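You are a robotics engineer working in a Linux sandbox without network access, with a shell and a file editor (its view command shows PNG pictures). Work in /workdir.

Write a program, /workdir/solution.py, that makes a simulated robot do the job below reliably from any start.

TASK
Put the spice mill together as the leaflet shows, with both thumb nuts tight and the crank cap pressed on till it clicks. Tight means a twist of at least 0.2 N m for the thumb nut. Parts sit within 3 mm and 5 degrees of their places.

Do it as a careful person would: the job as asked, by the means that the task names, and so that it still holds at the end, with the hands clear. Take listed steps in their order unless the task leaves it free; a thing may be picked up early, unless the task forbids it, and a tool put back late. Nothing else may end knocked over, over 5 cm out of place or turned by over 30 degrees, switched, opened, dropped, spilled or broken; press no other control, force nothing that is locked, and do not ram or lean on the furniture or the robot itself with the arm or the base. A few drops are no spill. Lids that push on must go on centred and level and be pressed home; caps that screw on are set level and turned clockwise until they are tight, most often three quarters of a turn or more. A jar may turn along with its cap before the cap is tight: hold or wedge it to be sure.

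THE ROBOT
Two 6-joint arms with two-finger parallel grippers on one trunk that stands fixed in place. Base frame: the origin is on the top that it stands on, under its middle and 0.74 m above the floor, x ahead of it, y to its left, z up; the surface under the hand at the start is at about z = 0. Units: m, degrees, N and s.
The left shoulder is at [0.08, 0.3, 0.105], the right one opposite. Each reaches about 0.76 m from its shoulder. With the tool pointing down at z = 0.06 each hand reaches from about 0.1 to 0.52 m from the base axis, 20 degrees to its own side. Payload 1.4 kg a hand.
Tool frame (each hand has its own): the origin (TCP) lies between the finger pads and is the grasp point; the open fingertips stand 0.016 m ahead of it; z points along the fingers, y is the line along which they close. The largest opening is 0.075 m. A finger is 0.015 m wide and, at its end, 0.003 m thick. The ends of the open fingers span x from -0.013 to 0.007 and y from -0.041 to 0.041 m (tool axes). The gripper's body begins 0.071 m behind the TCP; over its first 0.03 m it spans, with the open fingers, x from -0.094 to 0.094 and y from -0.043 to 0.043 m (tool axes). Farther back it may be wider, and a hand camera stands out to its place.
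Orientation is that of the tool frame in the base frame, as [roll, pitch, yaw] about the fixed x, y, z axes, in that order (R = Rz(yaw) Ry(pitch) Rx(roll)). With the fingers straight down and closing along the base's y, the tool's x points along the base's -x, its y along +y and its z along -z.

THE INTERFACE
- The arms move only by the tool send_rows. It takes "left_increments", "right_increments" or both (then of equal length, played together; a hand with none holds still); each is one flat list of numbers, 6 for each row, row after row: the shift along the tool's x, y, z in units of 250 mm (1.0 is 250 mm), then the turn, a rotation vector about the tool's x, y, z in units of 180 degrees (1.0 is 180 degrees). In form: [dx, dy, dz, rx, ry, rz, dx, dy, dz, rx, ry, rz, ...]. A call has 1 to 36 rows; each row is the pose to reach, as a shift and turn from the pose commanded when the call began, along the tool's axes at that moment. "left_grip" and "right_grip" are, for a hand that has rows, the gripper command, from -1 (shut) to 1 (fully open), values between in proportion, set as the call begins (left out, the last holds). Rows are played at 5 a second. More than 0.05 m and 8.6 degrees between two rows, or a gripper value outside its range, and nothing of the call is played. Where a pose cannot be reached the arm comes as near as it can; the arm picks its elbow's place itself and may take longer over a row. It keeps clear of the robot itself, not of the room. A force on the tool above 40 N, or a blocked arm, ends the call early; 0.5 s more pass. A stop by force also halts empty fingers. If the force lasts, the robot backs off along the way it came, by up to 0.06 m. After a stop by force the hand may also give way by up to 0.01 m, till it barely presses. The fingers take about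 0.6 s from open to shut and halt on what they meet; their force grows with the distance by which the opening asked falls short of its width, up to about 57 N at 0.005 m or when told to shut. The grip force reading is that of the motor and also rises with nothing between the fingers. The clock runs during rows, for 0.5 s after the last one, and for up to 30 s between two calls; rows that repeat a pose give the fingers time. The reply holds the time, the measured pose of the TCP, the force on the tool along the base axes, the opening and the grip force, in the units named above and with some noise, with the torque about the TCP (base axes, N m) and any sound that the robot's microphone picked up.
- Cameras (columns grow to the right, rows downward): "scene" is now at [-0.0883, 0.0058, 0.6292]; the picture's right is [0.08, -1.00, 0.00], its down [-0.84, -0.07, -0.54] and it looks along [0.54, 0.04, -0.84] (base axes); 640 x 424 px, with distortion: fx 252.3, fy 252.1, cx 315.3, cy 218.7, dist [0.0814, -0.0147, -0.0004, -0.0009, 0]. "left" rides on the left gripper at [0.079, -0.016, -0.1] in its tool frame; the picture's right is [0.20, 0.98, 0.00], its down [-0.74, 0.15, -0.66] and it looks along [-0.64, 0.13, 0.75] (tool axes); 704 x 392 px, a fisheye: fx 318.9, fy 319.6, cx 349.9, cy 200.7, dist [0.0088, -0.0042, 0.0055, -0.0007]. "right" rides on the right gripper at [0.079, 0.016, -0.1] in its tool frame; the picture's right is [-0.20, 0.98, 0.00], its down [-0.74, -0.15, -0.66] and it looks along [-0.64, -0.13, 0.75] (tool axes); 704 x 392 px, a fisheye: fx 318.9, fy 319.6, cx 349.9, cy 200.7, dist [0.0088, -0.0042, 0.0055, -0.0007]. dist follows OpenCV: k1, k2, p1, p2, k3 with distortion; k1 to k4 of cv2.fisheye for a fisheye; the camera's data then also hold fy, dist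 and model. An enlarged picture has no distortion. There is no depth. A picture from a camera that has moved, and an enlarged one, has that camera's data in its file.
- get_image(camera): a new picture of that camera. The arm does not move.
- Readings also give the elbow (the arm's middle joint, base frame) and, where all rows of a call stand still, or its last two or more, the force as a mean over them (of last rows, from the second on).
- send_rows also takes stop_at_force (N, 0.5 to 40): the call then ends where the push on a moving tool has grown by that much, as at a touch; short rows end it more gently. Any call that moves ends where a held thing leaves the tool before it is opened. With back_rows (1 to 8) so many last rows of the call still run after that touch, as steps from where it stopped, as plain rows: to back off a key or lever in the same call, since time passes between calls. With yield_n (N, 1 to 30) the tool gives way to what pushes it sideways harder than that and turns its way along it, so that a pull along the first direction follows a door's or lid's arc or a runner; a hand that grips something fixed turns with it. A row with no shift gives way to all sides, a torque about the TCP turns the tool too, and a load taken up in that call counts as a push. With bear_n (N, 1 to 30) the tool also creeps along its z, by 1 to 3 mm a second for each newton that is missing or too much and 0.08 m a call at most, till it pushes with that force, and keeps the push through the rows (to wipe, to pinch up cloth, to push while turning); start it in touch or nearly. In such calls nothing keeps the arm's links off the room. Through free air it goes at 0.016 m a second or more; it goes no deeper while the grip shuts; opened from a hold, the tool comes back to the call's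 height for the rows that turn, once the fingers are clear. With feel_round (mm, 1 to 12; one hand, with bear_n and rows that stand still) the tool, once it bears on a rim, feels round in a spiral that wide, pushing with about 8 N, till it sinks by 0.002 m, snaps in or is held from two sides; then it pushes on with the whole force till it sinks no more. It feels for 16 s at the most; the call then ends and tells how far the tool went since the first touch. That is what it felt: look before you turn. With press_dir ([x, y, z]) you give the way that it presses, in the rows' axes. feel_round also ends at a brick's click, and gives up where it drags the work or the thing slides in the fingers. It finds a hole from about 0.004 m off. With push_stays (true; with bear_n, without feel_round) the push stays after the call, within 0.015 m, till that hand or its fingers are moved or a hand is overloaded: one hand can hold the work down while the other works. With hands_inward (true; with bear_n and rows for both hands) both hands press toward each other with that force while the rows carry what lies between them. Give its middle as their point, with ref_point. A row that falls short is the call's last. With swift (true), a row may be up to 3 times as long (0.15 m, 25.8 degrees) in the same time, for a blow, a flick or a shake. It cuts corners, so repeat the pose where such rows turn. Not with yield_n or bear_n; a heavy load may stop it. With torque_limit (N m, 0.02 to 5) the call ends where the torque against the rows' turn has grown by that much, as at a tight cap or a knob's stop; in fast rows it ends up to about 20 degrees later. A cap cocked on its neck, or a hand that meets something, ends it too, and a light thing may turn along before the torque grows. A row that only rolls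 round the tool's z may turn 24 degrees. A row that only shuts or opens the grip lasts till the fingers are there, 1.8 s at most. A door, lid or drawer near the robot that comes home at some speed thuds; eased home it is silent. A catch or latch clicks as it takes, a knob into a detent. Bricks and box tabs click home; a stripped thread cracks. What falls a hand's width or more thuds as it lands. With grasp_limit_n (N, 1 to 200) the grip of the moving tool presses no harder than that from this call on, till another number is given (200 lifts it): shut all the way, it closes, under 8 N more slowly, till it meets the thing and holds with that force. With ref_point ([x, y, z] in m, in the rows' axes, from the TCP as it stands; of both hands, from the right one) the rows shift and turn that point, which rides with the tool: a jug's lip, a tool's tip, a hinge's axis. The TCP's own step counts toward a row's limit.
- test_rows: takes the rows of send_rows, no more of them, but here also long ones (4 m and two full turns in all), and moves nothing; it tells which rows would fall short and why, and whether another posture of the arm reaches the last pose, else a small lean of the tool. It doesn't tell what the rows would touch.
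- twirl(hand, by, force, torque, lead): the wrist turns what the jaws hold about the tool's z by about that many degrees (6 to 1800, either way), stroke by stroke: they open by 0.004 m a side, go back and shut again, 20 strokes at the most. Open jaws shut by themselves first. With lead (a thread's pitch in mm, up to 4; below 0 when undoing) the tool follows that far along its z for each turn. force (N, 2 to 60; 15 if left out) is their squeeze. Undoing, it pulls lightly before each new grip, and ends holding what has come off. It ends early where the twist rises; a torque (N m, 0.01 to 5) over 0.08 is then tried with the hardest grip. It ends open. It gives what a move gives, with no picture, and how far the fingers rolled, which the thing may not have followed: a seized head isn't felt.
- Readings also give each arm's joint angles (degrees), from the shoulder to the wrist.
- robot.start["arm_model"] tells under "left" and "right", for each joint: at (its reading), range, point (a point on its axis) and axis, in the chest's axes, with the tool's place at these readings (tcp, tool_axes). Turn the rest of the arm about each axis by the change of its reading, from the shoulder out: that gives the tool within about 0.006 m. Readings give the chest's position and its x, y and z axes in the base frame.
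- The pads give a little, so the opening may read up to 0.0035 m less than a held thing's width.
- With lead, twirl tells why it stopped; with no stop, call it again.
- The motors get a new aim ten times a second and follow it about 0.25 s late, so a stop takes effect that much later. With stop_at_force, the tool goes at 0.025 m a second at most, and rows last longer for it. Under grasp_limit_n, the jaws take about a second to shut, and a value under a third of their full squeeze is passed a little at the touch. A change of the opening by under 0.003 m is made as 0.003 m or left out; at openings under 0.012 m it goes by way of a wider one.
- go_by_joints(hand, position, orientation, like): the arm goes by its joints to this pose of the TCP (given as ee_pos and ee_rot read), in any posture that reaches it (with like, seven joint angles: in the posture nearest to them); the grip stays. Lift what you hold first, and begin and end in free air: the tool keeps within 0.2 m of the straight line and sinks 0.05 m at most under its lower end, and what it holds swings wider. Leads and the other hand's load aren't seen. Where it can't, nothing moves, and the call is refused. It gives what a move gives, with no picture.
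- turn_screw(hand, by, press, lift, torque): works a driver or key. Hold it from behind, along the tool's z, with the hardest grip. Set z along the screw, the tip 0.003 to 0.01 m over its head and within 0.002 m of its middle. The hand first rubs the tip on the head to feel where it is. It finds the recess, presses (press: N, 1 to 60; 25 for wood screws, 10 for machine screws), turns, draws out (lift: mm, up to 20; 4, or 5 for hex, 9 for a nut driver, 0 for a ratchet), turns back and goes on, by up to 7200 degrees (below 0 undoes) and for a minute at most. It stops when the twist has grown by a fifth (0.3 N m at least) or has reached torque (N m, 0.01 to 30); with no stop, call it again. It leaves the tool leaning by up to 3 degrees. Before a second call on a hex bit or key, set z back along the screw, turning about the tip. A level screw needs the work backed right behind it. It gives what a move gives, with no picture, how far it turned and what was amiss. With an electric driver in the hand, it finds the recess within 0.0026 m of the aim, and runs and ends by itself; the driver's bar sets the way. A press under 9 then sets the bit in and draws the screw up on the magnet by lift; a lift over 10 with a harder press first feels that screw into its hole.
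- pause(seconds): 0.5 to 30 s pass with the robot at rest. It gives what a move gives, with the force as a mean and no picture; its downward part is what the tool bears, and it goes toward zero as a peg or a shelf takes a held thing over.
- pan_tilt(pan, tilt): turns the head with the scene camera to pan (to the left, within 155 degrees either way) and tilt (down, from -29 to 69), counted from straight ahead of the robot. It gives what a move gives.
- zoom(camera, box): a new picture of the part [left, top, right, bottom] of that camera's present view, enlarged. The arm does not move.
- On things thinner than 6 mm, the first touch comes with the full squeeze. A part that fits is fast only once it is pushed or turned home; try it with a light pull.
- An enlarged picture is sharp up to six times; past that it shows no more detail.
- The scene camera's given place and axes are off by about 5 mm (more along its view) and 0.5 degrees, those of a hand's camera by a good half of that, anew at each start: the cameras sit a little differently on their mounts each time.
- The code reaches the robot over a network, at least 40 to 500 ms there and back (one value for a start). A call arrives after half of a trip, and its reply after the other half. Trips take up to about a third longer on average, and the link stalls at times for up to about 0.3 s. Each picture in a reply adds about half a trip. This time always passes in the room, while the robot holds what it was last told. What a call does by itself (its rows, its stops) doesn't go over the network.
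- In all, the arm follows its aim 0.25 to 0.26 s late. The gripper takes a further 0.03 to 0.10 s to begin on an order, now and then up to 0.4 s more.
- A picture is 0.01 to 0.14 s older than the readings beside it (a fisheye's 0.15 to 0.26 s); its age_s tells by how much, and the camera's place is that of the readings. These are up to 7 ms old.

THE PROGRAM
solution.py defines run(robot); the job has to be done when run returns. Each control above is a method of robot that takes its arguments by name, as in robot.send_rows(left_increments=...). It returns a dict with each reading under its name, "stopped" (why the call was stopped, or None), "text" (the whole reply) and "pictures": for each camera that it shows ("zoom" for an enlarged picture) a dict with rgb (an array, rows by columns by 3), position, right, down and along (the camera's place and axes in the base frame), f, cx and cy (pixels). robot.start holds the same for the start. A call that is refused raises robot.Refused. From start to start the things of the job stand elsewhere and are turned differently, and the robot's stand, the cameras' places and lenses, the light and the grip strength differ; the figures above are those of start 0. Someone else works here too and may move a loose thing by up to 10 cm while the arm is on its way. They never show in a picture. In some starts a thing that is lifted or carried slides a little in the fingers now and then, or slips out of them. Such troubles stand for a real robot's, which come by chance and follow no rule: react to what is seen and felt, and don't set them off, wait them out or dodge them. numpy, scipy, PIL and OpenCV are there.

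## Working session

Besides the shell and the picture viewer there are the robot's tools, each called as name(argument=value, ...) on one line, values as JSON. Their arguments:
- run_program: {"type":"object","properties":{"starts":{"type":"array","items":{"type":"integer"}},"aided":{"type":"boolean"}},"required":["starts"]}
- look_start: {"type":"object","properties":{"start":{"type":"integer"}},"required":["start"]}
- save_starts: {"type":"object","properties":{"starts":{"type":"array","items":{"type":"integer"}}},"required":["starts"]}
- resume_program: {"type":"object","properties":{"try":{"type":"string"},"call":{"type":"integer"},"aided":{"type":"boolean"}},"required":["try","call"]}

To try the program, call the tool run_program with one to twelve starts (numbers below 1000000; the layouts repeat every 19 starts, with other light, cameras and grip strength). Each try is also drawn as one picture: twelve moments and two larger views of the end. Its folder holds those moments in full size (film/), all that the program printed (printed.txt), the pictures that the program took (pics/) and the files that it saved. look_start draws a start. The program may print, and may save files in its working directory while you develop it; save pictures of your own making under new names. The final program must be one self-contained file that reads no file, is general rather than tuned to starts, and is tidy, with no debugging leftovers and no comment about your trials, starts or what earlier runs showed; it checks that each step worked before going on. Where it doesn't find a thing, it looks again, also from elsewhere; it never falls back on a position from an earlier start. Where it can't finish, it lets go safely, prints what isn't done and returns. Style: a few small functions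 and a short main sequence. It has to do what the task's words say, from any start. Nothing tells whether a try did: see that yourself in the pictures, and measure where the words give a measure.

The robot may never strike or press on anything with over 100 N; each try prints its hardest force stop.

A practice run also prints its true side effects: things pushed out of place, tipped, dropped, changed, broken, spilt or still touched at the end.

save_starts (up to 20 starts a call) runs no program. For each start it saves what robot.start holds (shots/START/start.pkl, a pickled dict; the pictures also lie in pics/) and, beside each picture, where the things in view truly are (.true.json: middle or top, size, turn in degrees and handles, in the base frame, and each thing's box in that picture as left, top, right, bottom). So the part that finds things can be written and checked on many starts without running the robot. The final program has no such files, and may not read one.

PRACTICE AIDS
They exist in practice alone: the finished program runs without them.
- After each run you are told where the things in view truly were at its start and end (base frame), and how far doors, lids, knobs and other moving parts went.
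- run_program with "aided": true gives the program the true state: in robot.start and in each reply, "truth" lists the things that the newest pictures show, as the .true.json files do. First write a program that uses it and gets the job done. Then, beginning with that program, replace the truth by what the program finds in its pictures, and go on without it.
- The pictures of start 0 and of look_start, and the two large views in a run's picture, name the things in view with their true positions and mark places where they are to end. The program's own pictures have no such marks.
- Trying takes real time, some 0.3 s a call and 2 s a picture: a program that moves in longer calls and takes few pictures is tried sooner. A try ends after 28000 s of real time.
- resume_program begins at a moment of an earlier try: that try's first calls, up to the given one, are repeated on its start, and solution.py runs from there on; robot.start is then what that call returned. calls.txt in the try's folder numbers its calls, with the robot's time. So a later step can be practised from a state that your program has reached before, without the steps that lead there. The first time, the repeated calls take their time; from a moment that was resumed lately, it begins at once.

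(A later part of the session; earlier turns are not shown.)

```bash
cd /workdir && cat src/j_handle.py
```

```text
# ---------------------------------------------------------------- handling parts

DOWN = np.array([0, 0, -1.0])
PECKS = [(0, 0), (1.1, 0), (-1.1, 0), (0, 0.9), (0, -0.9), (2.2, 0), (-2.2, 0), (0, 0), (3.3, 0), (-3.3, 0)]


def measure_hold(bench, arm):
    """Measures how the part sits in the fingers; tells whether that was plain to see."""
    part, grasp = arm.part, arm.T @ pose((0, 0, 0.01))
    part.T = arm.T @ arm.hold
    if not arm.holds():
        raise Trouble(f"the {part.name} is not in the fingers")
    view = arm.look(apply(part.T, part.shape.middle), part.shape.radius + 8 * MM)
    others = bench.blinds(part, view)
    T, share = view.locate(part.shape, part.T, (1.5, 0.5, 1.5, 0.7, 1.5, 0.7), grasp, others)
    if share < 0.62:
        slid = view.locate(part.shape, part.T, (5, 0.7, 5, 3, 12, 8), grasp, others, guesses=100, fits=6)
        T, share = slid if slid[1] > share + 0.05 else (T, share)
    if DEBUG: print(f'  hold {part.name} {arm.opening:.1f} {arm.reply.get(arm.name + "_grasp_force")}N {share:.2f}', untwist(inv(arm.T) @ T @ inv(arm.hold)) / UNITS, apply(inv(arm.T) @ T, part.shape.middle) / MM, snap(view, [(part.shape, T, others)], 'hold'))
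    if share > 0.45:
        arm.hold = inv(arm.T) @ T
    return share > 0.45


def check_hold(bench, arm):
    before = arm.hold
    if not measure_hold(bench, arm) or norm(apart(before, arm.hold, (0, 0, 0))[3:]) > 10:
        raise Trouble(f"the {arm.part.name} sits askew in the fingers")


def way_out(bench, arm):
    """The shift (mm) that frees the held part from the table, or from the mill if it is there."""
    part = arm.part
    part.T = arm.T @ arm.hold
    off = (inv(bench.mill.T) @ part.T - part.seat)[:3, 3] / MM
    if part is bench.drawer and -55 < off[0] < 60 and abs(off[1]) < 15 and part.T[2, 3] < 0.02:
        return bench.mill.T[:3, :3] @ (-58 - off[0], 0, 0)
    return 0, 0, max(0, part.entry[2] + 6 - off[2]) if bench.on_mill(part) else 25


def reach_round(bench, part, plan):
    """Brings the open fingers round a part, by eye."""
    arm = plan.arm

    def over(height):
        return standoff(part.shape, part.T, plan.tool, height)
    bench.go(arm, over(30), opening=plan.width + 20)
    if not bench.spot(arm, part, (10, 10, 5, 1, 1, 4)):
        bench.lose(part)
        raise Trouble(f"the {part.name} is not where it was")
    if DEBUG: print('   far', apart(arm.T, over(30), (0, 0, 0)))
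    arm.glide(over(5))
    bench.spot(arm, part, (2, 2, 2, 0.7, 0.7, 1))
    if DEBUG: print('   near', apart(arm.T, over(5), (0, 0, 0)))
    arm.settle(over(5), (0, 0, 0.01), (2, 2, 3, 2, 2, 2), tries=3)
    arm.glide(part.T @ plan.tool, step=4)
    if DEBUG: print('   at', apart(arm.T, part.T @ plan.tool, (0, 0, 0)), arm.force)
    if norm(apart(arm.T, part.T @ plan.tool, (0, 0, 0))[:3]) > 9:
        raise Trouble(f"the fingers do not get round the {part.name}")


def take(bench, part, plan):
    arm = plan.arm
    reach_round(bench, part, plan)
    arm.settle(part.T @ plan.tool, (0, 0, 0.01), (1, 1, 1, 1.2, 1.2, 1.5))
    arm.grip(0, grasp_limit_n=200)
    arm.part, arm.hold, arm.width = part, inv(arm.T) @ part.T, plan.width
    arm.hold[1, 3] -= (arm.hold @ plan.tool @ PADS)[1, 3]
    arm.glide(moved(arm.T, *way_out(bench, arm)), step=5)
    check_hold(bench, arm)


def let_go(arm):
    """Takes the strain off, opens the fingers if they are shut on something, and backs away."""
    if arm.asked < max(1, arm.opening - 1.5):
        arm.relax()
        arm.grip(arm.opening + 15)
    arm.glide(arm.T @ pose((0, 0, -35 * MM)))


def release(arm):
    part, arm.part = arm.part, None
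    part.T = arm.T @ arm.hold
    let_go(arm)


def set_down(bench, arm, T):
    bench.go(arm, moved(T, z=25) @ inv(arm.hold))
    measure_hold(bench, arm)
    arm.glide(moved(T, z=-4) @ inv(arm.hold), step=4)
    part = arm.part
    release(arm)
    if lean(T) > 1:
        bench.lose(part)
    else:
        part.T = pose((*part.T[:2, 3], T[2, 3]), z=heading(part.T))


def free_places(bench, part):
    """Places on the table, between the arms, with room for the part in any turn."""
    others = Room([piece for thing in bench.things(part) for piece in solid(thing)] + [(np.eye(4), c) for c in ROBOT.pieces]
                  + ([] if bench.drawer.fitted or part is bench.drawer else [(bench.mill.T, DRAWER_LANE)]))
    rim = lathe((part.shape.radius / MM - 2, 5), (0, 5), sides=16)
    places = [(others.gap(pose((x, y, 0)), rim), (x, y, 0)) for x in np.arange(0.13, 0.46, 0.03) for y in np.arange(-0.39, 0.4, 0.03)
              if (abs(apply(inv(bench.mill.T), (x, y, 0))[:2] + (0.03, 0)) < (0.27, 0.48)).all()]
    chosen = []
    for gap, place in sorted(places, key=lambda p: 60 * abs(p[1][1]) - min(p[0], 40)):
        if gap > 10 and len(chosen) < 12 and all(norm(np.subtract(place, other)) > 0.065 for other in chosen):
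            chosen.append(place)
    return chosen


def spread(places, shape, R, turns=1):
    """Poses in which a shape in the attitude R stands at these places, turned every way."""
    return [pose(place, z=turn) @ shape.grounded(R) for place in places for turn in range(0, 360 // turns, 30)]


def put_back(bench, arm):
    """Puts the held part down where that is easiest, upright if it can be."""
    part = arm.part
    arm.glide(moved(arm.T, *way_out(bench, arm)), step=5)
    room, places = bench.room(arm), free_places(bench, part)
    poses = [T for R in rests(part, True) for T in spread(places, part.shape, R)]
    if part is bench.spindle and bench.block.T is not None:
        poses += part.alike(moved(bench.block.T, z=8))
    set_down(bench, arm, max(poses, key=lambda T: ease(arm, room, [T @ inv(arm.hold)], min(75, arm.width + 14)) - 10 * (lean(T) > 1)))


def free_hands(bench):
    """After a mishap: puts back a part that is still held, forgets the place of one that is lost, and lets go of all else."""
    for arm in bench.arms:
        part = arm.part
        if arm.holds():
            put_back(bench, arm)
        elif part:
            part.T, arm.part = arm.T @ arm.hold, None
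            bench.lose(part)
            let_go(arm)
        elif not (arm.sure or arm.resting):
            let_go(arm)


def fitting_tables(bench, part):
    """The ease tables at the part's seat, for each arm and grip."""
    ignored = [p for p in bench.parts if part is bench.drawer and in_lane(bench, p)]
    seat, entry = bench.mill.T @ part.seat, bench.mill.T[:3, :3] @ part.entry
    return {(arm, grip): grey_opening(ease_table(arm, bench.room(arm, part, *ignored), grip, part, seat, entry), (1, part.swing // 15 + 1), mode="wrap")
            for arm in bench.arms for grip in part.grips if grip.fits}


def in_lane(bench, part):
    return part.T is not None and Room([(bench.mill.T, DRAWER_LANE)]).gap(part.T, part.shape.cloud) < 0


def plan_fit(bench, part, T, rooms, fitting):
    """The best plan for taking the part from T straight to its seat."""
    return max(pair_up(part, arm, grip, ease_table(arm, rooms[arm], grip, part, T), table, bench.mill.T @ part.seat)
               for (arm, grip), table in fitting.items())


def best_reach(bench, part, grip, T, entry=None):
    """The arm and the hand's turn with which a grip on a part at T is easiest."""
    tables = [ease_table(arm, bench.room(arm, part), grip, part, T, entry) for arm in bench.arms]
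    k, i, j = np.unravel_index(np.argmax(tables), np.shape(tables))
    if DEBUG: print('reach', round(np.max(tables), 1), k, TILTS[i], ALL_ROUND[j])
    return Plan(np.max(tables), bench.arms[k], grip.width, grip.tool(ALL_ROUND[j], TILTS[i]), T)


def plan_relay(bench, part, rooms, fitting):
    """The best plan for moving the part to a place on the table from which it can be fitted."""
    takings = {(arm, grip): ease_table(arm, room, grip, part, part.T) for arm, room in rooms.items() for grip in part.grips}
    best = Plan(-np.inf)
    for T in spread(free_places(bench, part), part.shape, np.eye(4), part.turns):
        onward = plan_fit(bench, part, T, rooms, fitting).ease
        for (arm, grip), taking in takings.items():
            if min(onward, taking.max()) + 0.7 > best.ease:
                plan = pair_up(part, arm, grip, taking, ease_table(arm, rooms[arm], grip, part, T), T)
                best = max(best, dataclasses.replace(plan, ease=both(plan.ease, onward)))
    return best


def plan_turn(bench, part):
    """The best plan for turning a fallen part nearer to upright, or else for moving it to where that can be done.

    The spindle, which does not stand on the table, is turned straight to its seat."""
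    lies = [(-T[2, :3] @ unit(np.array(fall.down)), fall, T) for fall in part.falls for T in part.alike(part.T)]
    best, fall, _ = max(lies, key=lambda lie: lie[0])
    starts = [T for match, other, T in lies if other is fall and match > best - 0.01]
    rooms, places = {arm: bench.room(arm, part) for arm in bench.arms}, free_places(bench, part)

    @functools.cache
    def ending(arm, way, tilt):
        tool = fall.tool(way, tilt)
        if part is bench.spindle:
            ends = [(fitting_ease(arm, rooms[arm], T, tool, fall.width, part.entry), T) for T in part.alike(bench.mill.T @ part.seat)]
        else:
            short = np.clip(fall.angle - tilt - 36, 0, fall.play)
            ends = [(taking_ease(arm, rooms[arm], part.shape, T, tool, fall.width) - 0.1 * short, T)
                    for T in spread(places, part.shape, fall.turned(fall.angle - short))]
        return max(ends, key=lambda end: end[0])

    def takings(poses, tilts):
        for arm, way, tilt in itertools.product(bench.arms, (1, -1), tilts):
            score, k = max((taking_ease(arm, rooms[arm], part.shape, T, fall.tool(way, tilt), fall.width), k) for k, T in enumerate(poses))
            if score > -8:
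                yield score, (arm, way, tilt), poses[k]

    def turning(poses):
        plans = [Plan(both(score, ending(*hand)[0]), hand[0], fall.width, fall.tool(*hand[1:]), ending(*hand)[1], T)
                 for score, hand, T in takings(poses, range(int(fall.angle) - 66, 55, 6))]
        return max(plans, default=Plan(-np.inf))
    plan = turning(starts)
    if plan.ease < 0:
        moves = list(takings(starts, range(-40, 41, 20)))
        for T in spread(places, part.shape, fall.turned(0)):
            for score, (arm, way, tilt), start in moves:
                score = min(score, taking_ease(arm, rooms[arm], part.shape, T, fall.tool(way, tilt), fall.width))
                if score - 2 > plan.ease:
                    plan = max(plan, Plan(min(score, turning([T]).ease) - 2, arm, fall.width, fall.tool(way, tilt), T, start))
    if DEBUG and plan.arm: print('turn', part.name, fall.down, round(plan.ease, 1), plan.arm.name, 'tilts', round(180 - lean(plan.start @ plan.tool)), round(180 - lean(plan.T @ plan.tool)), 'lean', round(lean(plan.start)), round(lean(plan.T)), plan.start[:2, 3], plan.T[:2, 3])
    return plan


def plan_move(bench, part, aside):
    """The best plan for the part's next move, and whether that leads to its seat."""
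    if lean(part.T) > 20:
        plan = plan_turn(bench, part)
        part.T = part.T if plan.start is None else plan.start
        return plan, part is bench.spindle and plan.ease > -8 and lean(plan.T) < 20
    rooms, fitting = {arm: bench.room(arm, part) for arm in bench.arms}, fitting_tables(bench, part)
    direct = Plan(-np.inf) if aside else plan_fit(bench, part, part.T, rooms, fitting)
    relay = Plan(-np.inf) if direct.ease > 0 or part is bench.spindle else plan_relay(bench, part, rooms, fitting)
    if DEBUG and direct.arm: print('plan', part.name, round(direct.ease, 1), direct.arm.name + str(round(direct.width)), round(180 - lean(direct.tool)), round(heading(direct.tool @ pose(y=180))))
    if DEBUG and relay.arm: print('relay', round(relay.ease, 1), relay.arm.name, part.name, relay.width, round(180 - lean(relay.tool)), relay.T[:2, 3], round(heading(relay.T)))
    return (direct, True) if direct.ease + 2 > relay.ease else (relay, False)


def fetch(bench, part, aside=False):
    """Takes the part with a hand that can fit it, after moving or turning it on the table if need be; or just moves it aside."""
    for _ in range(8):
        if part.T is None:
            raise Trouble(f"the {part.name} is not to be found")
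        plan, to_seat = plan_move(bench, part, aside)
        if plan.ease < -8:
            break
        take(bench, part, plan)
        if not to_seat:
            set_down(bench, plan.arm, plan.T)
        if part.lost_at is not None:
            bench.update()
        if to_seat or aside:
            return plan.arm, plan.T
    raise Trouble(f"no hand can take the {part.name}")


def align(bench, arm, T, within=(0.4, 0.4, 1, 0.8, 0.8, 1), point=(0, 0, 0), rounds=4):
    """Brings a point of the held part to its place in a pose near the mill, by eye."""
    check_hold(bench, arm)
    for _ in range(rounds):
        bench.sight(arm)
        at = apply(arm.hold, point)
        error = apart(arm.T, T @ inv(arm.hold), at)
        if DEBUG: print('  align', error)
        if (abs(error) < np.multiply(within, 1.3)).all():
            break
        if abs(error).max() > 4:
            arm.glide(T @ inv(arm.hold), step=4)
        arm.settle(T @ inv(arm.hold), at, within)


def advance(arm, T, way, stride=6):
    """Moves the held part along a way to a pose, in short strides; tells how far (mm) from there it is held up."""
    def left():
        return (T - arm.T @ arm.hold)[:3, 3] @ way / MM
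    stalls = 0
    while left() > 1.2 and stalls < 3:
        before, step = left(), min(left(), stride)
        arm.glide(moved(T, *(way * (step - before))) @ inv(arm.hold), step=3)
        if DEBUG: print('   advance', round(before - step, 1), apart(T, arm.T @ arm.hold, (0, 0, 0)), arm.force)
        if before - left() < 0.5 * step and left() > 1.2:
            arm.press(way * (4 + 2 * stalls), arm.hold[:3, 3], shake=0.5)
            if DEBUG: print('   shake', apart(T, arm.T @ arm.hold, (0, 0, 0)), arm.force)
            T = pose((arm.T @ arm.hold - T)[:3, 3] + way * left() * MM) @ T
            stalls += 1 if before - left() > 1.5 else 2
    return left()


def height(arm, seat):
    return (arm.T @ arm.hold - seat)[2, 3] / MM


def lower(bench, arm, seat, touch, goal, within=(0.5, 0.5, 1, 0.8, 0.8, 3), point=(0, 0, 0)):
    """Lowers the held part past the height (mm over its seat) where it can catch, trying a little aside if it does."""
    at = apply(arm.hold, point)
    if arm.part.turns == 24:
        seat = pose(seat[:3, 3], z=heading(arm.T @ arm.hold))
    for peck in PECKS:
        target = moved(seat, *(pose(z=heading(arm.T))[:2, :2] @ peck))
        slant = jacobian(arm.side, inverse(arm.side, moved(target, z=touch) @ inv(arm.hold)), at)[:3, 1]
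        align(bench, arm, moved(target, *(3 * slant / slant[2] + (0, 0, touch))), within, point)
        arm.dip(height(arm, seat) - touch + 4, at)
        if DEBUG: print('   dip', peck, apart(moved(target, z=touch), arm.T @ arm.hold, point), arm.force)
        if height(arm, seat) > touch - 2.5:
            arm.press(DOWN * 3, at, shake=0.5)
            if DEBUG: print('   dip shake', apart(moved(target, z=touch), arm.T @ arm.hold, point), arm.force)
        if height(arm, seat) < touch - 2.5 and advance(arm, moved(target, z=goal), DOWN) < 4:
            return
        if height(arm, seat) < touch - 5:
            arm.glide(moved(target, z=touch) @ inv(arm.hold), step=3)
        arm.dip(height(arm, seat) - touch - 3, at)
    raise Trouble(f"the {arm.part.name} does not go in")


def confirm(bench, arm, part, seat, play=1.5):
    """Checks by eye that a part sits on its seat, in which it may have so many degrees of play."""
    part.T = seat
    bench.sight(arm)
    seen = bench.spot(arm, part, (1, 1, 3, play, play, play) if part.entry[2] else (3, 1, 1, 1, 1, 1))
    error = apart(seat, part.T, (0, 0, 0))
    if DEBUG: print('  confirm', part.name, seen, error)
    if DEBUG: bias(bench, arm, part, 'seat', seat)
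    if not seen or norm(error[:3]) > 2.3 + play / 5 or norm(error[3:5]) > 2.5 + play:
        raise Trouble(f"the {part.name} is not on its seat")
```

```bash
cd /workdir && cat src/k_steps.py
```

```text
# ---------------------------------------------------------------- the steps of the leaflet

TURNING = Grip(26, 7)


def fit_drawer(bench, drawer):
    if not bench.on_mill(drawer):
        slide_in(bench, drawer)
    push_home(bench, drawer, bench.mill.T @ drawer.seat @ pose((0.0483, 0, 0)))


def slide_in(bench, drawer):
    """Puts the drawer far enough into its slot to stay there."""
    for part in bench.parts[1:]:
        if in_lane(bench, part) and part is not bench.spindle:
            fetch(bench, part, aside=True)
    arm, seat = fetch(bench, drawer)
    mouth, back, inward = seat @ pose((-0.042, 0, 0)), (0.093, 0, 0), seat[:3, 0]
    before = mouth @ pose((-0.014, 0, 0)) @ inv(arm.hold)
    bench.go(arm, next(moved(before, z=z) for z in (80, 55, 30, 10) if z == 10 or ease(arm, bench.room(arm), [moved(before, z=z)], 65) > 0))
    bench.sight(arm)
    arm.glide(moved(before, z=10))
    for side, up in ((0, 0), (0, -1), (1.4, 0), (-1.4, 0), (0, 1.5), (2.8, 0), (-2.8, 0)):
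        aim = mouth @ pose((0, side * MM, up * MM))
        align(bench, arm, aim @ pose((-0.0042, 0, 0.008), y=1.5), (1.5, 0.5, 1.5, 1, 1, 1), back)
        align(bench, arm, aim @ pose((-0.0042, 0, 0.002), y=1.5), (1.5, 0.5, 2, 1, 1, 1), back, rounds=1)
        if advance(arm, aim @ pose((0.015, 0, 0.002), y=1.5), inward, 7) < 4 and advance(arm, aim @ pose((0.042, 0, 0.001)), inward, 14) < 8:
            return release(arm)
        arm.glide(mouth @ pose((-0.008, 0, 0.003)) @ inv(arm.hold), step=4)
    raise Trouble("the drawer does not go in")


def push_home(bench, drawer, home):
    """Pushes the drawer home by its knob with the shut fingers."""
    tips, knob = Grip(0, 13), home @ pose((-0.025, 0, 0))
    plan = best_reach(bench, drawer, tips, knob, knob[:3, 0] * -60)
    arm = plan.arm
    bench.go(arm, knob @ pose((-0.062, 0, 0.012)) @ plan.tool, opening=0)
    bench.sight(arm)
    for x in (-60, -40, -20, 0):
        arm.glide(knob @ pose((x * MM, 0, 0)) @ plan.tool, step=4)
        if DEBUG: print('  poke', x, apart(knob @ plan.tool, arm.T, (0, 0, 0)), arm.force)
    arm.press(9 * knob[:3, 0], (0, 0, 0.01), shake=0.3)
    if DEBUG: print('  poke', apart(knob @ plan.tool, arm.T, (0, 0, 0)), arm.force)
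    arm.glide(knob @ pose((-0.03, 0, 0.02)) @ plan.tool, step=4)
    arm.grip(40)
    confirm(bench, arm, drawer, home)


def fit_ring(bench, ring):
    arm, seat = fetch(bench, ring)
    bench.go(arm, moved(seat, z=28) @ inv(arm.hold))
    lower(bench, arm, seat, 13, -1, within=(0.5, 0.5, 1, 0.8, 0.8, 1))
    release(arm)
    confirm(bench, arm, ring, seat)


def fit_spindle(bench, spindle):
    arm, seat = fetch(bench, spindle)
    bench.go(arm, moved(seat, z=48) @ inv(arm.hold))
    align(bench, arm, moved(seat, z=37), (1, 1, 2, 1, 1, 3), rounds=2)
    advance(arm, moved(seat, z=12), DOWN, 9)
    lower(bench, arm, seat, 8.4, -1)
    release(arm)
    confirm(bench, arm, spindle, seat)


def fit_hopper(bench, hopper):
    arm, seat = fetch(bench, hopper)
    bench.go(arm, moved(seat, z=104) @ inv(arm.hold))
    lower(bench, arm, seat, 41, 24, within=(0.8, 0.8, 2, 0.7, 0.7, 1), point=(0, 0, 0.04))
    lower(bench, arm, seat, 20.5, -1, within=(0.5, 0.5, 1.5, 0.7, 0.7, 0.5))
    release(arm)
    confirm(bench, arm, hopper, seat)


def fit_nut(bench, nut):
    if not bench.on_mill(nut):
        arm, seat = fetch(bench, nut)
        bench.go(arm, moved(seat, z=35) @ inv(arm.hold))
        lower(bench, arm, seat, 16.9, 8)
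        release(arm)
    confirm(bench, screw_down(bench, nut), nut, bench.mill.T @ nut.seat)


def widest_swing(bench, nut):
    """The arm, tilt, middle heading and half stroke with which a nut on its stud is best turned."""
    options = []
    for arm in bench.arms:
        table = ease_table(arm, bench.room(arm, nut), TURNING, nut, bench.mill.T @ nut.seat, (0, 0, 10))
        for half in range(15, 91, 15):
            least = grey_erosion(table, (1, half * 2 // 15 + 1), mode="wrap")
            i, j = np.unravel_index(least.argmax(), least.shape)
            options.append((min(least[i, j], 5) + 0.1 * half - 99 * (least[i, j] < 0), arm, TILTS[i], ALL_ROUND[j], half))
    if DEBUG: print('swing', [(round(float(o[0]), 1), o[1].name, *o[2:]) for o in options if o[0] > 0])
    return max(options, key=lambda option: option[0])[1:]


def arc(first, last, step):
    """Tool poses, step degrees apart, on the clockwise turn about an upright axis that leads from one pose to another."""
    move = last @ inv(first)
    pivot, turn = pose((*np.linalg.solve(np.eye(2) - move[:2, :2], move[:2, 3]), 0)), heading(move) % 360 - 360
    return [pivot @ pose((0, 0, move[2, 3] * s), z=turn * s) @ inv(pivot) @ first for s in np.linspace(0, 1, int(-turn / step) + 2)]


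def ribs(bench, arm, nut):
    """The phase (complex) of the ribs on the side of a nut that faces the camera, at several heights."""
    view = arm.look(apply(nut.T, NUT.middle), 0.02)
    nut.T, share = view.locate(NUT, nut.T, (2, 2, 3, 0, 0, 0), others=bench.blinds(nut, view), guesses=1)
    if DEBUG: print(f'    ribs {share:.2f}', apart(bench.mill.T @ nut.seat, nut.T, (0, 0, 0))[:3], round(arm.opening, 1), end='')
    if share < 0.5 or abs(arm.opening - 25) > 2.5:
        raise Trouble("the thumb nut is not in the fingers")
    a = np.arctan2(*(view.eye - nut.T[:3, 3])[1::-1]) + np.linspace(-1, 1, 150)
    rings = MM * np.array([np.c_[r * np.cos(a), r * np.sin(a), z + 0 * a] for r, z in RIB_RINGS])
    colours = cv2.remap(view.rgb, view.pixels(nut.T[:3, 3] + rings).astype(np.float32), None, cv2.INTER_LINEAR)
    return np.gradient(np.log(colours.sum(2) + 20.0), axis=1) * np.hanning(len(a)) @ np.exp(1j * RIBS * a)


def is_tight(bench, arm, nut):
    """Whether the nut stands still while the hand, with its hardest grip, twists it twice by half a rib."""
    before = ribs(bench, arm, nut)
    for _ in range(2):
        axis = pose(nut.T[:3, 3])
        arm.follow([axis @ pose(z=-share * 180 / RIBS) @ inv(axis) @ arm.T for share in (0.5, 1)])
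        after = ribs(bench, arm, nut)
        if DEBUG: print(' turned', round(np.angle(after @ before.conj(), deg=True) / RIBS, 1), round(abs(after @ before.conj()) / norm(after) / norm(before), 2))
        if abs(np.angle(after @ before.conj(), deg=True)) / RIBS > 2:
            return False
        before = after
    return True


def screw_down(bench, nut):
    """Runs a nut down its stud, stroke by stroke, until it is tight; gives the arm that did it."""
    arm, tilt, middle, half = widest_swing(bench, nut)
    seat = bench.mill.T @ nut.seat
    first, last = (seat @ TURNING.tool(middle + turn, tilt) @ pose((-MM, 0, 0)) for turn in (half, -half))
    nut.T = moved(seat, z=4)
    bench.go(arm, moved(last, z=30), opening=42)
    bench.sight(arm)
    if not bench.spot(arm, nut, (1, 1, 4, 3, 3, 1)):
        bench.lose(nut)
        raise Trouble("the thumb nut is not on its stud")
    arm.glide(last, step=4)
    bench.sight(arm)
    readings = inverse(arm.side, last) - arm.offset
    arm.follow([moved(T, z=4) for T in arc(first, last, 7)[::-1]])
    bench.sight(arm)
    path = arc(first, moved(forward(arm.side, readings + arm.offset), z=-0.5), 20 - 0.3 * tilt)
    for _ in range(1800 // half):
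        arm.settle(path[0], (0, 0, 0.01), (1.8, 1.8, 1.8, 2, 2, 6), tries=3)
        arm.grip(0, grasp_limit_n=200)
        if is_tight(bench, arm, nut):
            let_go(arm)
            return arm
        arm.follow(path[1:], swift=True)
        arm.relax()
        arm.grip(40)
        arm.follow(path[::-1], swift=True)
    raise Trouble("the thumb nut does not get tight")


def find_tip(bench, arm):
    """Measures where the top of the spindle stands; gives how its hexagon is turned."""
    spindle = bench.spindle
    spindle.T = bench.mill.T @ spindle.seat
    bench.sight(arm)
    view = arm.look(apply(spindle.T, TIP.middle), 0.015)
    others = bench.blinds(spindle, view)
    centred = view.locate(TIP, spindle.T, (1.2, 1.2, 0.3, 0, 0, 20), others=others)[0]
    poses = [pose(centred[:3, 3], z=heading(spindle.T) + turn) for turn in range(-30, 30, 6)]
    fits = [view.fit(TIP, T, T, (1, 1, 0.3, 0, 0, 4), T, others, 0.3) for T in poses]
    T, share = max(fits, key=lambda found: found[1])
    if DEBUG: print('  hex', np.array([f[1] for f in fits]), apart(spindle.T, T, (0, 0, 0)), snap(view, [(TIP, T, others)], 'hex'))
    if share < 0.4:
        raise Trouble("the top of the spindle is not to be seen")
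    spindle.T = T
    return (heading(inv(bench.mill.T) @ T) + 30) % 60 - 30


def fit_crank(bench, crank):
    arm, seat = fetch(bench, crank)
    bench.go(arm, moved(seat, z=48) @ inv(arm.hold))
    turn = find_tip(bench, arm)
    turn = max((turn, turn - np.copysign(60, turn)),
               key=lambda a: min(4, joint_room(arm, moved(seat, z=28) @ pose(z=a) @ inv(arm.hold))) - 0.02 * abs(a))
    seat = moved(seat, *(bench.spindle.T - seat)[:2, 3] / MM)
    arm.glide(moved(seat, z=28) @ pose(z=turn) @ inv(arm.hold), step=6)
    lower(bench, arm, seat @ pose(z=turn), 19.7, -1, within=(0.5, 0.5, 1, 0.8, 0.8, 1.5))
    here = pose((arm.T @ arm.hold)[:3, 3], z=heading(seat))
    arm.follow([here @ pose(z=a) @ inv(arm.hold) for a in np.linspace(turn, -np.clip(turn, -7, 7), 10)])
    arm.settle(here @ inv(arm.hold), arm.hold[:3, 3], (1.5, 1.5, 2, 1.5, 1.5, 0.7))
    release(arm)
    confirm(bench, arm, crank, seat, play=6)
    if DEBUG: show_truth(bench, 'mill crank', 'burr spindle')


def fit_cap(bench, cap):
    arm, seat = fetch(bench, cap)
    bench.go(arm, moved(seat, z=35) @ inv(arm.hold))
    find_tip(bench, arm)
    seat = moved(seat, *(bench.spindle.T - seat)[:2, 3] / MM)
    arm.sounds = ""
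    lower(bench, arm, seat, 8.6, 5)
    for force in range(8, 25, 3):
        if "snap" in arm.sounds or norm(apart(seat, arm.T @ arm.hold, (0, 0, 0))[:2]) > 6 or height(arm, seat) < -6:
            break
        arm.press(DOWN * force, arm.hold[:3, 3])
        if DEBUG: print('  press', force, apart(seat, arm.T @ arm.hold, (0, 0, 0)), arm.force)
    if "snap" not in arm.sounds:
        raise Trouble("the cap does not click")
    release(arm)
    if DEBUG: bench.sight(arm); bias(bench, arm, cap, 'seat', seat); show_truth(bench, 'mill crank', 'burr spindle', 'crank cap')


def point_crank(bench):
    """Turns the crank, by its knob between the fingers, till it points as the leaflet shows."""
    crank, seat, knob = bench.crank, bench.mill.T @ bench.crank.seat, Grip(21, 18, 70, (0, 15, 30, 150, 165, 180, 195, 210, 330, 345))
    plan = best_reach(bench, crank, knob, seat)
    arm, tool = plan.arm, plan.tool
    bench.go(arm, standoff(CRANK, seat, tool, 25), opening=60)
    for _ in range(4):
        bench.sight(arm)
        crank.T = pose(seat[:3, 3], z=heading(crank.T))
        if not bench.spot(arm, crank, (0.7, 0.7, 0.7, 1, 1, 6)):
            raise Trouble("the crank is not to be seen")
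        if DEBUG: print('  pointing', heading(inv(seat) @ crank.T)); show_truth(bench, 'mill crank')
        if abs(heading(inv(seat) @ crank.T)) < 2:
            return
        arm.glide(seat @ tool, step=4)
        bench.sight(arm)
        arm.settle(seat @ tool, (0, 0, 0.01), (0.7, 0.7, 1.5, 1.5, 1.5, 3))
        arm.grip(18, grasp_limit_n=8)
        arm.grip(60)
        arm.glide(standoff(CRANK, seat, tool, 10))
    raise Trouble("the crank does not point as the leaflet shows")


# ---------------------------------------------------------------- the job

def get_ready(bench):
    for arm in bench.arms:
        arm.wake()
    bench.find_mill()
    bench.find_leaflet()
    bench.survey()
    bench.calibrate()
    if DEBUG: report(bench); save(bench, 'wake')


def install(bench, part, step):
    bench.update()
    step(bench, part)
    part.fitted = True
    if DEBUG: save(bench, str(bench.parts.index(part)))


def withdraw(bench):
    bench.rest(*bench.arms)


def persist(bench, action, *things):
    """Does an action, and after a mishap begins it anew; tells whether it worked in the end."""
    for arm in bench.arms:
        arm.mishaps.clear()
    for _ in range(TRIES):
        try:
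            free_hands(bench)
            action(bench, *things)
            return True
        except (Trouble, bench.robot.Refused) as trouble:
            print(f"Mishap: {trouble}.")
            for arm in bench.arms:
                arm.mishaps.append(arm.q)
                arm.sure = False
            if DEBUG: say(bench.robot.n, str(trouble)[:150])
    return False


def run(robot):
    if DEBUG: robot = Tap(robot)
    bench = Bench(robot)
    if persist(bench, get_ready):
        go_on(bench)


def go_on(bench):
    steps = (fit_drawer, fit_ring, fit_spindle, fit_hopper, fit_nut, fit_nut, fit_crank, fit_cap)
    for part, step in zip(bench.parts, steps):
        if not part.fitted and not persist(bench, install, part, step):
            break
    if bench.cap.fitted:
        persist(bench, point_crank)
    persist(bench, withdraw)
    left = [part.name for part in bench.parts if not part.fitted]
    print("Not fitted: " + ", ".join(left) + "." if left else "The mill is put together.")
    if DEBUG: say(left); show_truth(bench, *NAME)
```

```bash
cd /workdir && cat tmp/slip.py | head -40; python3 tmp/slip.py 2>&1 | tail -40 | cut -c1-220; ls runs | tail -12; cat tmp/v.sh tmp/off.py tmp/t2.py
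```

```text
exec(open('/workdir/tmp/off.py').read())
import re
for f in sorted(glob.glob('/workdir/runs/0*/log.txt')):
    d=os.path.dirname(f)
    if not os.path.exists(d+'/lag.txt'): continue
    L=open(f).read(); lag=open(d+'/lag.txt').read().split('\n')
    calls=[l.split() for l in open(d+'/calls.txt')]
    sends=[int(c[0]) for c in calls if c[-1]=='send_rows']
    for m in re.finditer(r'STOP (\d+) stopped in row (\d+).*held thing',L):
        n=int(m[1])
        if n not in sends: continue
        k=sends.index(n)-(len(sends)-len(lag)+1)
        w=lag[k].split(); v=np.array(w[3:],float); s=int(w[1])
        a,b=forward(s,v[:6])[:3,3]/MM,forward(s,v[6:12])[:3,3]/MM
        print(d[-12:],n,'row',m[2],w[0],w[2],a.round(),b.round(),'dist',round(norm(a-b)),'thud' if f'NOTE {n} send_rows heard: thud' in L else '')
s/035_start3 407 row 18 follow - [376. -81. 100.] [361. -63. 107.] dist 25 
s/042_start2 555 row 9 follow - [ 373. -166.   99.] [ 379. -184.  102.] dist 19 
s/042_start2 567 row 7 follow - [ 371. -165.   97.] [ 392. -176.  100.] dist 23 
/047_start17 325 row 9 follow thumb_nut [527. 189.  20.] [521. 191.  41.] dist 22 
s/047_start4 95 row 5 travel drawer [145.  34.  50.] [149.  29. 118.] dist 69 
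s/047_start5 248 row 7 travel hopper [502. -70.  91.] [461. -29. 207.] dist 130 
/049_start17 166 row 6 travel ring_burr [158. 502.  56.] [292. 402. 136.] dist 185 
s/049_start2 680 row 13 follow - [273. -59. 103.] [288. -42. 104.] dist 23 
s/049_start4 82 row 18 travel drawer [250. 234.  62.] [ 194. -108.  160.] dist 360 thud
s/049_start8 98 row 8 travel drawer [145.  69.  54.] [146. -44. 159.] dist 154 
s/049_start9 244 row 6 travel drawer [ 210. -113.   49.] [233. -62. 107.] dist 81 
/050_start14 564 row 5 travel thumb_nut [ 461. -113.   36.] [453. -99. 111.] dist 77 
/050_start16 453 row 9 follow thumb_nut [ 173. -399.   23.] [ 174. -401.   49.] dist 27 
/050_start18 632 row 13 follow - [276.  38.  98.] [295.  41. 102.] dist 19 
s/050_start9 485 row 5 travel thumb_nut [269.  68.  48.] [278.  86. 147.] dist 101 
050_start13
050_start14
050_start15
050_start16
050_start18
050_start4
050_start8
050_start9
051_start20
051_start21
051_start22
051_start24
#!/bin/bash
# v.sh run from-pattern n
f=$(ls -d /workdir/runs/$1*|head -1)/log.txt
sed -n "/CHECKPOINT $2 /,/CHECKPOINT [0-9]* /p" $f | grep -v "^  check\|BIAS" | sed 's/  */ /g; s/\[ /[/g; s/ \]/]/g' | cut -c1-${4:-130} | grep -v "${5:-XXXX}" | head -${3:-60}
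import sys,os,glob,json,pickle
import numpy as np
from PIL import Image
os.makedirs('/workdir/tmp/off',exist_ok=True); os.chdir('/workdir/tmp/off')
for f in sorted(glob.glob('/workdir/src/[a-z]*_*.py'))+['/workdir/exp/common.py']: exec(compile(open(f).read(),f,'exec'))
print=say
def pic(run,name):
    f=glob.glob(f'/workdir/runs/{run}*/pics/{name}*.json')[0]; f=f.replace('.true','')
    d=json.load(open(f)); d['rgb']=np.array(Image.open(f[:-5]+'.png').convert('RGB')); return d
class NoRobot:
    start={}; Refused=Exception
def bench_of(run,tag): return load(NoRobot(),run,tag)
exec(open('/workdir/tmp/off.py').read())
def views(run,a,b):
    path=glob.glob(f'/workdir/runs/{run}*')[0]
    calls=[int(l.split()[0]) for l in open(path+'/calls.txt') if l.split()[-1]=='zoom']
    z=sorted(glob.glob(path+'/pics/*_zoom.png'),key=lambda f:int(f.split('/')[-1].split('_')[0]))
    return [(c,pic(run,f.split('/')[-1][:-4])) for c,f in zip(calls,z) if a<=c<=b]
if __name__=='__main__':
  for run,a,b in(('050_start9',486,505),('050_start11',255,260)):
    for c,d in views(run,a,b): print(run,c,d['f'],d['position'],d['along'],d['rgb'].shape)
```

```bash
cd /workdir && for r in runs/051*; do echo "== $r"; grep -E "^(DROP|TRUE|FOUND|turn|Mishap|Not fitted|CHECKPOINT)" $r/log.txt | cut -c1-230 | head -60; done
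```

```text
== runs/051_start20
CHECKPOINT wake 51 t 94.3
DROP drawer call 66 lean 69 [399.59 211.15 154.46]
CHECKPOINT drop0_1 66 t 138.4
TRUE drawer (array([472., 158.,  20.]), 64.0, 0, [0.0, 0.039])
FOUND drawer None call 124
Mishap: the drawer is not to be found.
TRUE drawer (array([472., 158.,  20.]), 64.0, 0, [0.0, 0.039])
FOUND drawer None call 200
Mishap: the drawer is not to be found.
TRUE drawer (array([472., 158.,  20.]), 64.0, 0, [0.0, 0.039])
FOUND drawer (array([463.51, 165.25,  18.55]), array([ 0.,  0., -1.])) call 212
CHECKPOINT 0 271 t 532.9
DROP ring burr call 284 lean 54 [187.12  34.03  66.51]
CHECKPOINT drop1_1 284 t 565.6
TRUE ring burr (array([168.,  26.,  13.]), -26.0, 0, [0.0, 0.026])
FOUND ring burr (array([164.57,  26.93,  14.49]), array([ 0.  , -0.01,  1.  ])) call 293
turn ring burr (0, 0, 1) 9.3 left tilts 37 46 lean 179 98 [0.16 0.03] [0.4 0.1]
TRUE ring burr (array([404.,  86.,  22.]), 180.0, 90, [-0.011, 0.055])
FOUND ring burr (array([225.96, -89.87,  21.1 ]), array([-0.  ,  1.  , -0.05])) call 363
turn ring burr (0, 1, 0) 5.1 right tilts 27 44 lean 87 16 [ 0.24 -0.09] [0.34 0.12]
Mishap: the ring burr is not where it was.
TRUE ring burr (array([404.,  86.,  22.]), 180.0, 90, [-0.011, 0.055])
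FOUND ring burr (array([235.21,  -5.88,  21.07]), array([ 0.  ,  1.  , -0.01])) call 419
turn ring burr (0, 1, 0) 6.9 left tilts 21 20 lean 89 90 [ 0.22 -0.  ] [0.35 0.13]
Mishap: the ring burr is not in the fingers.
TRUE ring burr (array([404.,  86.,  22.]), 180.0, 90, [-0.011, 0.055])
FOUND ring burr (array([229.72, -51.56,  22.21]), array([-0.  ,  1.  ,  0.02])) call 485
turn ring burr (0, 1, 0) 4.1 right tilts 19 20 lean 91 90 [ 0.22 -0.05] [ 0.14 -0.12]
Mishap: the ring burr is not where it was.
TRUE ring burr (array([404.,  86.,  22.]), 180.0, 90, [-0.011, 0.055])
FOUND ring burr (array([229.29, -53.42,  22.01]), array([-0.  ,  1.  ,  0.02])) call 543
turn ring burr (0, 1, 0) 3.7 left tilts 19 20 lean 91 90 [ 0.22 -0.05] [0.2  0.04]
Mishap: the ring burr is not where it was.
TRUE ring burr (array([404.,  86.,  22.]), 180.0, 90, [-0.011, 0.055])
FOUND ring burr (array([229.6 , -47.03,  21.9 ]), array([0.  , 1.  , 0.02])) call 600
turn ring burr (0, 1, 0) -1.1 right tilts 1 0 lean 91 90 [ 0.22 -0.05] [0.14 0.01]
Mishap: the ring burr is not where it was.
TRUE ring burr (array([404.,  86.,  22.]), 180.0, 90, [-0.011, 0.055])
FOUND ring burr (array([228.52, -59.01,  21.36]), array([-0.  ,  1.  ,  0.02])) call 657
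turn ring burr (0, 1, 0) 1.7 right tilts 19 20 lean 91 90 [ 0.22 -0.06] [ 0.14 -0.12]
Mishap: the ring burr is not where it was.
TRUE ring burr (array([404.,  86.,  22.]), 180.0, 90, [-0.011, 0.055])
FOUND ring burr (array([225.86, -89.26,  20.98]), array([-0.  ,  1.  , -0.05])) call 714
turn ring burr (0, 1, 0) 4.4 left tilts 39 36 lean 87 12 [ 0.24 -0.09] [0.4  0.09]
Mishap: the ring burr is not where it was.
Not fitted: ring burr, spindle, hopper, thumb nut, thumb nut, crank, crank cap.
== runs/051_start21
CHECKPOINT wake 47 t 90.1
DROP drawer call 77 lean 37 [339.26 270.23 129.4 ]
CHECKPOINT drop0_1 77 t 199.5
TRUE drawer (array([388., 264.,  20.]), -156.0, 0, [0.0, 0.039])
FOUND drawer (array([392.57, 251.23,  15.67]), array([ 0.01,  0.  , -1.  ])) call 85
CHECKPOINT 0 144 t 344.8
DROP ring burr call 159 lean 32 [247.93  37.31 102.01]
CHECKPOINT drop1_1 159 t 385.6
TRUE ring burr (array([275., -20.,  13.]), -87.0, 180, [0.0, 0.026])
FOUND ring burr (array([269.4 , -28.72,  11.98]), array([ 0.02, -0.01,  1.  ])) call 167
turn ring burr (0, 0, 1) 8.9 left tilts 35 46 lean 179 98 [ 0.27 -0.03] [0.43 0.16]
TRUE ring burr (array([426., 171.,  22.]), -88.0, 90, [0.0, 0.044])
FOUND ring burr None call 237
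Mishap: the ring burr is not to be found.
TRUE ring burr (array([426., 171.,  22.]), -88.0, 90, [0.0, 0.044])
FOUND ring burr None call 291
Mishap: the ring burr is not to be found.
TRUE ring burr (array([426., 171.,  22.]), -88.0, 90, [0.0, 0.044])
FOUND ring burr None call 339
Mishap: the ring burr is not to be found.
TRUE ring burr (array([426., 171.,  22.]), -88.0, 90, [0.0, 0.044])
FOUND ring burr None call 385
Mishap: the ring burr is not to be found.
TRUE ring burr (array([426., 171.,  22.]), -88.0, 90, [0.0, 0.044])
FOUND ring burr None call 432
Mishap: the ring burr is not to be found.
TRUE ring burr (array([426., 171.,  22.]), -88.0, 90, [0.0, 0.044])
FOUND ring burr None call 497
Mishap: the ring burr is not to be found.
TRUE ring burr (array([426., 171.,  22.]), -88.0, 90, [0.0, 0.044])
FOUND ring burr None call 546
Mishap: the ring burr is not to be found.
Not fitted: ring burr, spindle, hopper, thumb nut, thumb nut, crank, crank cap.
== runs/051_start22
CHECKPOINT wake 50 t 90.4
DROP drawer call 63 lean 32 [338.45 181.16 109.53]
CHECKPOINT drop0_1 63 t 128.7
TRUE drawer (array([360., 140.,  20.]), 68.0, 0, [0.0, 0.039])
FOUND drawer (array([370.1 , 139.51,  17.04]), array([ 0., -0., -1.])) call 71
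CHECKPOINT 0 115 t 236.1
DROP ring burr call 130 lean 28 [159.09 151.59  65.85]
CHECKPOINT drop1_1 130 t 270.9
TRUE ring burr (array([138., 142.,  13.]), -60.0, 0, [0.0, 0.026])
FOUND ring burr (array([152.9 , 107.96,  12.08]), array([-0.01, -0.02,  1.  ])) call 148
turn ring burr (0, 0, 1) 8.9 right tilts 36 46 lean 179 98 [0.15 0.11] [ 0.28 -0.22]
TRUE ring burr (array([ 270., -211.,   22.]), 89.0, 90, [0.0, 0.044])
FOUND ring burr (array([ 278.78, -212.15,   21.25]), array([-0.02,  1.  ,  0.01])) call 181
turn ring burr (0, 1, 0) 8.9 right tilts 42 36 lean 90 12 [ 0.28 -0.2 ] [ 0.28 -0.21]
TRUE ring burr (array([ 273., -209.,   13.]), -61.0, 0, [0.0, 0.026])
FOUND ring burr (array([ 281.13, -211.66,   11.64]), array([-0.02, -0.02,  1.  ])) call 206
turn ring burr (0, 0, 1) 8.4 right tilts 36 46 lean 179 98 [ 0.28 -0.21] [0.13 0.08]
TRUE ring burr (array([121.,  94.,  22.]), 91.0, 90, [0.0, 0.044])
FOUND ring burr (array([133.68,  93.55,  23.2 ]), array([-0.02,  1.  ,  0.03])) call 229
turn ring burr (0, 1, 0) 6.9 left tilts 2 0 lean 92 90 [0.13 0.08] [0.41 0.11]
TRUE ring burr (array([394., 124.,  22.]), 150.0, 90, [0.0, 0.044])
FOUND ring burr (array([404.17, 123.27,  19.65]), array([-0.  ,  1.  ,  0.02])) call 261
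turn ring burr (0, 1, 0) 6.9 left tilts 19 20 lean 91 90 [0.39 0.13] [0.23 0.19]
TRUE ring burr (array([208., 185.,  22.]), 60.0, 90, [0.0, 0.044])
FOUND ring burr (array([219.42, 184.8 ,  28.22]), array([ 0.02,  1.  , -0.  ])) call 285
turn ring burr (0, 1, 0) 7.5 left tilts 30 44 lean 90 16 [0.21 0.17] [0.16 0.15]
TRUE ring burr (array([152., 151.,  13.]), 31.0, 180, [0.0, 0.026])
FOUND ring burr (array([161.9 , 152.15,  17.84]), array([-0.02,  0.01,  1.  ])) call 309
turn ring burr (0, 0, 1) 9.3 left tilts 36 46 lean 179 98 [0.16 0.15] [0.39 0.12]
TRUE ring burr (array([389., 121.,  22.]), -180.0, 90, [0.0, 0.044])
FOUND ring burr (array([399.19, 121.03,  20.12]), array([-0.  ,  1.  ,  0.01])) call 337
turn ring burr (0, 1, 0) 6.9 left tilts 1 0 lean 90 90 [0.39 0.12] [0.12 0.01]
TRUE ring burr (array([119.,   3.,  22.]), 120.0, 90, [0.0, 0.044])
FOUND ring burr (array([130.13,   1.71,  25.22]), array([ 0.  ,  1.  , -0.01])) call 362
Mishap: no hand can take the ring burr.
turn ring burr (0, 1, 0) 0.6 left tilts 29 44 lean 89 16 [ 0.14 -0.01] [0.16 0.15]
TRUE ring burr (array([152., 151.,  13.]), 30.0, 180, [0.0, 0.026])
FOUND ring burr (array([161.65, 151.96,  18.04]), array([-0.02,  0.  ,  1.  ])) call 389
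turn ring burr (0, 0, 1) 9.3 right tilts 41 40 lean 179 98 [0.16 0.15] [ 0.28 -0.22]
TRUE ring burr (array([ 269., -210.,   22.]), 177.0, 90, [-0.011, 0.055])
FOUND ring burr (array([ 276.04, -211.75,   21.68]), array([-0.02,  1.  , -0.03])) call 416
turn ring burr (0, 1, 0) 9.4 right tilts 47 36 lean 89 6 [ 0.28 -0.2 ] [ 0.28 -0.21]
TRUE ring burr
FOUND ring burr (array([ 278.09, -208.51,   12.09]), array([-0.  , -0.02,  1.  ])) call 440
turn ring burr (0, 0, 1) 9.0 right tilts 36 46 lean 179 98 [ 0.28 -0.21] [ 0.28 -0.22]
TRUE ring burr (array([ 272., -209.,   22.]), -1.0, 90, [-0.011, 0.055])
FOUND ring burr (array([ 278.57, -210.15,   21.87]), array([-0.02,  1.  , -0.03])) call 469
turn ring burr (0, 1, 0) 9.5 right tilts 46 36 lean 88 6 [ 0.28 -0.2 ] [ 0.28 -0.21]
TRUE ring burr (array([ 272., -208.,   13.]), -121.0, 180, [0.0, 0.026])
FOUND ring burr (array([ 281.71, -212.73,    8.94]), array([-0., -0.,  1.])) call 503
turn ring burr (0, 0, 1) 6.6 right tilts 36 46 lean 180 98 [ 0.28 -0.21] [0.27 0.15]
TRUE ring burr (array([268., 151.,  22.]), -90.0, 90, [-0.011, 0.055])
FOUND ring burr (array([278.33, 150.72,  26.72]), array([ 0.01,  1.  , -0.02])) call 525
turn ring burr (0, 1, 0) 6.9 left tilts 2 0 lean 89 90 [0.27 0.15] [0.29 0.16]
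TRUE ring burr (array([267., 152.,  22.]), 120.0, 90, [-0.011, 0.055])
FOUND ring burr (array([273.22, 146.46,  23.02]), array([0., 1., 0.])) call 553
turn ring burr (0, 1, 0) 3.5 left tilts 30 44 lean 90 16 [0.26 0.14] [0.28 0.15]
TRUE ring burr
FOUND ring burr (array([279.29, 153.46,  17.39]), array([0.02, 0.  , 1.  ])) call 578
Mishap: no hand can take the ring burr.
== runs/051_start24
CHECKPOINT wake 51 t 89.3
DROP drawer call 81 lean 34 [220.08 211.18  92.73]
CHECKPOINT drop0_1 81 t 166.6
TRUE drawer (array([240., 182.,  20.]), 23.0, 0, [0.0, 0.039])
FOUND drawer (array([222.26, 187.65,  18.43]), array([-0., -0., -1.])) call 89
CHECKPOINT 0 179 t 356.7
DROP ring burr call 193 lean 61 [ 215.14 -213.22   94.04]
CHECKPOINT drop1_1 193 t 394.4
TRUE ring burr (array([ 252., -229.,   13.]), 45.0, 0, [0.0, 0.026])
FOUND ring burr (array([ 243.83, -226.75,   10.62]), array([ 0.01,  0.01, -1.  ])) call 201
CHECKPOINT 1 251 t 486.0
DROP spindle call 265 lean 62 [ 189.12 -174.27  104.74]
CHECKPOINT drop2_1 265 t 521.3
TRUE spindle (array([ 242., -160.,    9.]), -54.0, 95, [-0.013, 0.03])
FOUND spindle None call 329
Mishap: the spindle is not to be found.
TRUE spindle (array([ 242., -160.,    9.]), -54.0, 95, [-0.013, 0.03])
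FOUND spindle None call 398
Mishap: the spindle is not to be found.
TRUE spindle (array([ 242., -160.,    9.]), -54.0, 95, [-0.013, 0.03])
FOUND spindle None call 460
Mishap: the spindle is not to be found.
TRUE spindle (array([ 242., -160.,    9.]), -54.0, 95, [-0.013, 0.03])
FOUND spindle (array([ 232.16, -157.52,    6.45]), array([ 1.  , -0.  ,  0.09])) call 483
turn spindle (1, 0, 0.078) 3.1 left tilts 29 66 lean 95 0 [ 0.19 -0.19] [0.31 0.04]
CHECKPOINT 2 531 t 1003.7
DROP hopper call 552 lean 41 [ 186.97 -177.    101.88]
CHECKPOINT drop3_1 552 t 1050.3
TRUE hopper (array([ 189., -196.,   32.]), -166.0, 0, [0.0, 0.063])
FOUND hopper None call 590
Mishap: the hopper is not to be found.
TRUE hopper (array([ 189., -196.,   32.]), -166.0, 0, [0.0, 0.063])
FOUND hopper None call 631
Mishap: the hopper is not to be found.
TRUE hopper (array([ 189., -196.,   32.]), -166.0, 0, [0.0, 0.063])
FOUND hopper None call 672
Mishap: the hopper is not to be found.
TRUE hopper (array([ 189., -196.,   32.]), -166.0, 0, [0.0, 0.063])
FOUND hopper None call 713
Mishap: the hopper is not to be found.
TRUE hopper (array([ 189., -196.,   32.]), -166.0, 0, [0.0, 0.063])
FOUND hopper None call 753
Mishap: the hopper is not to be found.
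TRUE hopper (array([ 189., -196.,   32.]), -166.0, 0, [0.0, 0.063])
FOUND hopper None call 794
Mishap: the hopper is not to be found.
TRUE hopper (array([ 189., -196.,   32.]), -166.0, 0, [0.0, 0.063])
FOUND hopper None call 836
Mishap: the hopper is not to be found.
Not fitted: hopper, thumb nut, thumb nut, crank, crank cap.
```

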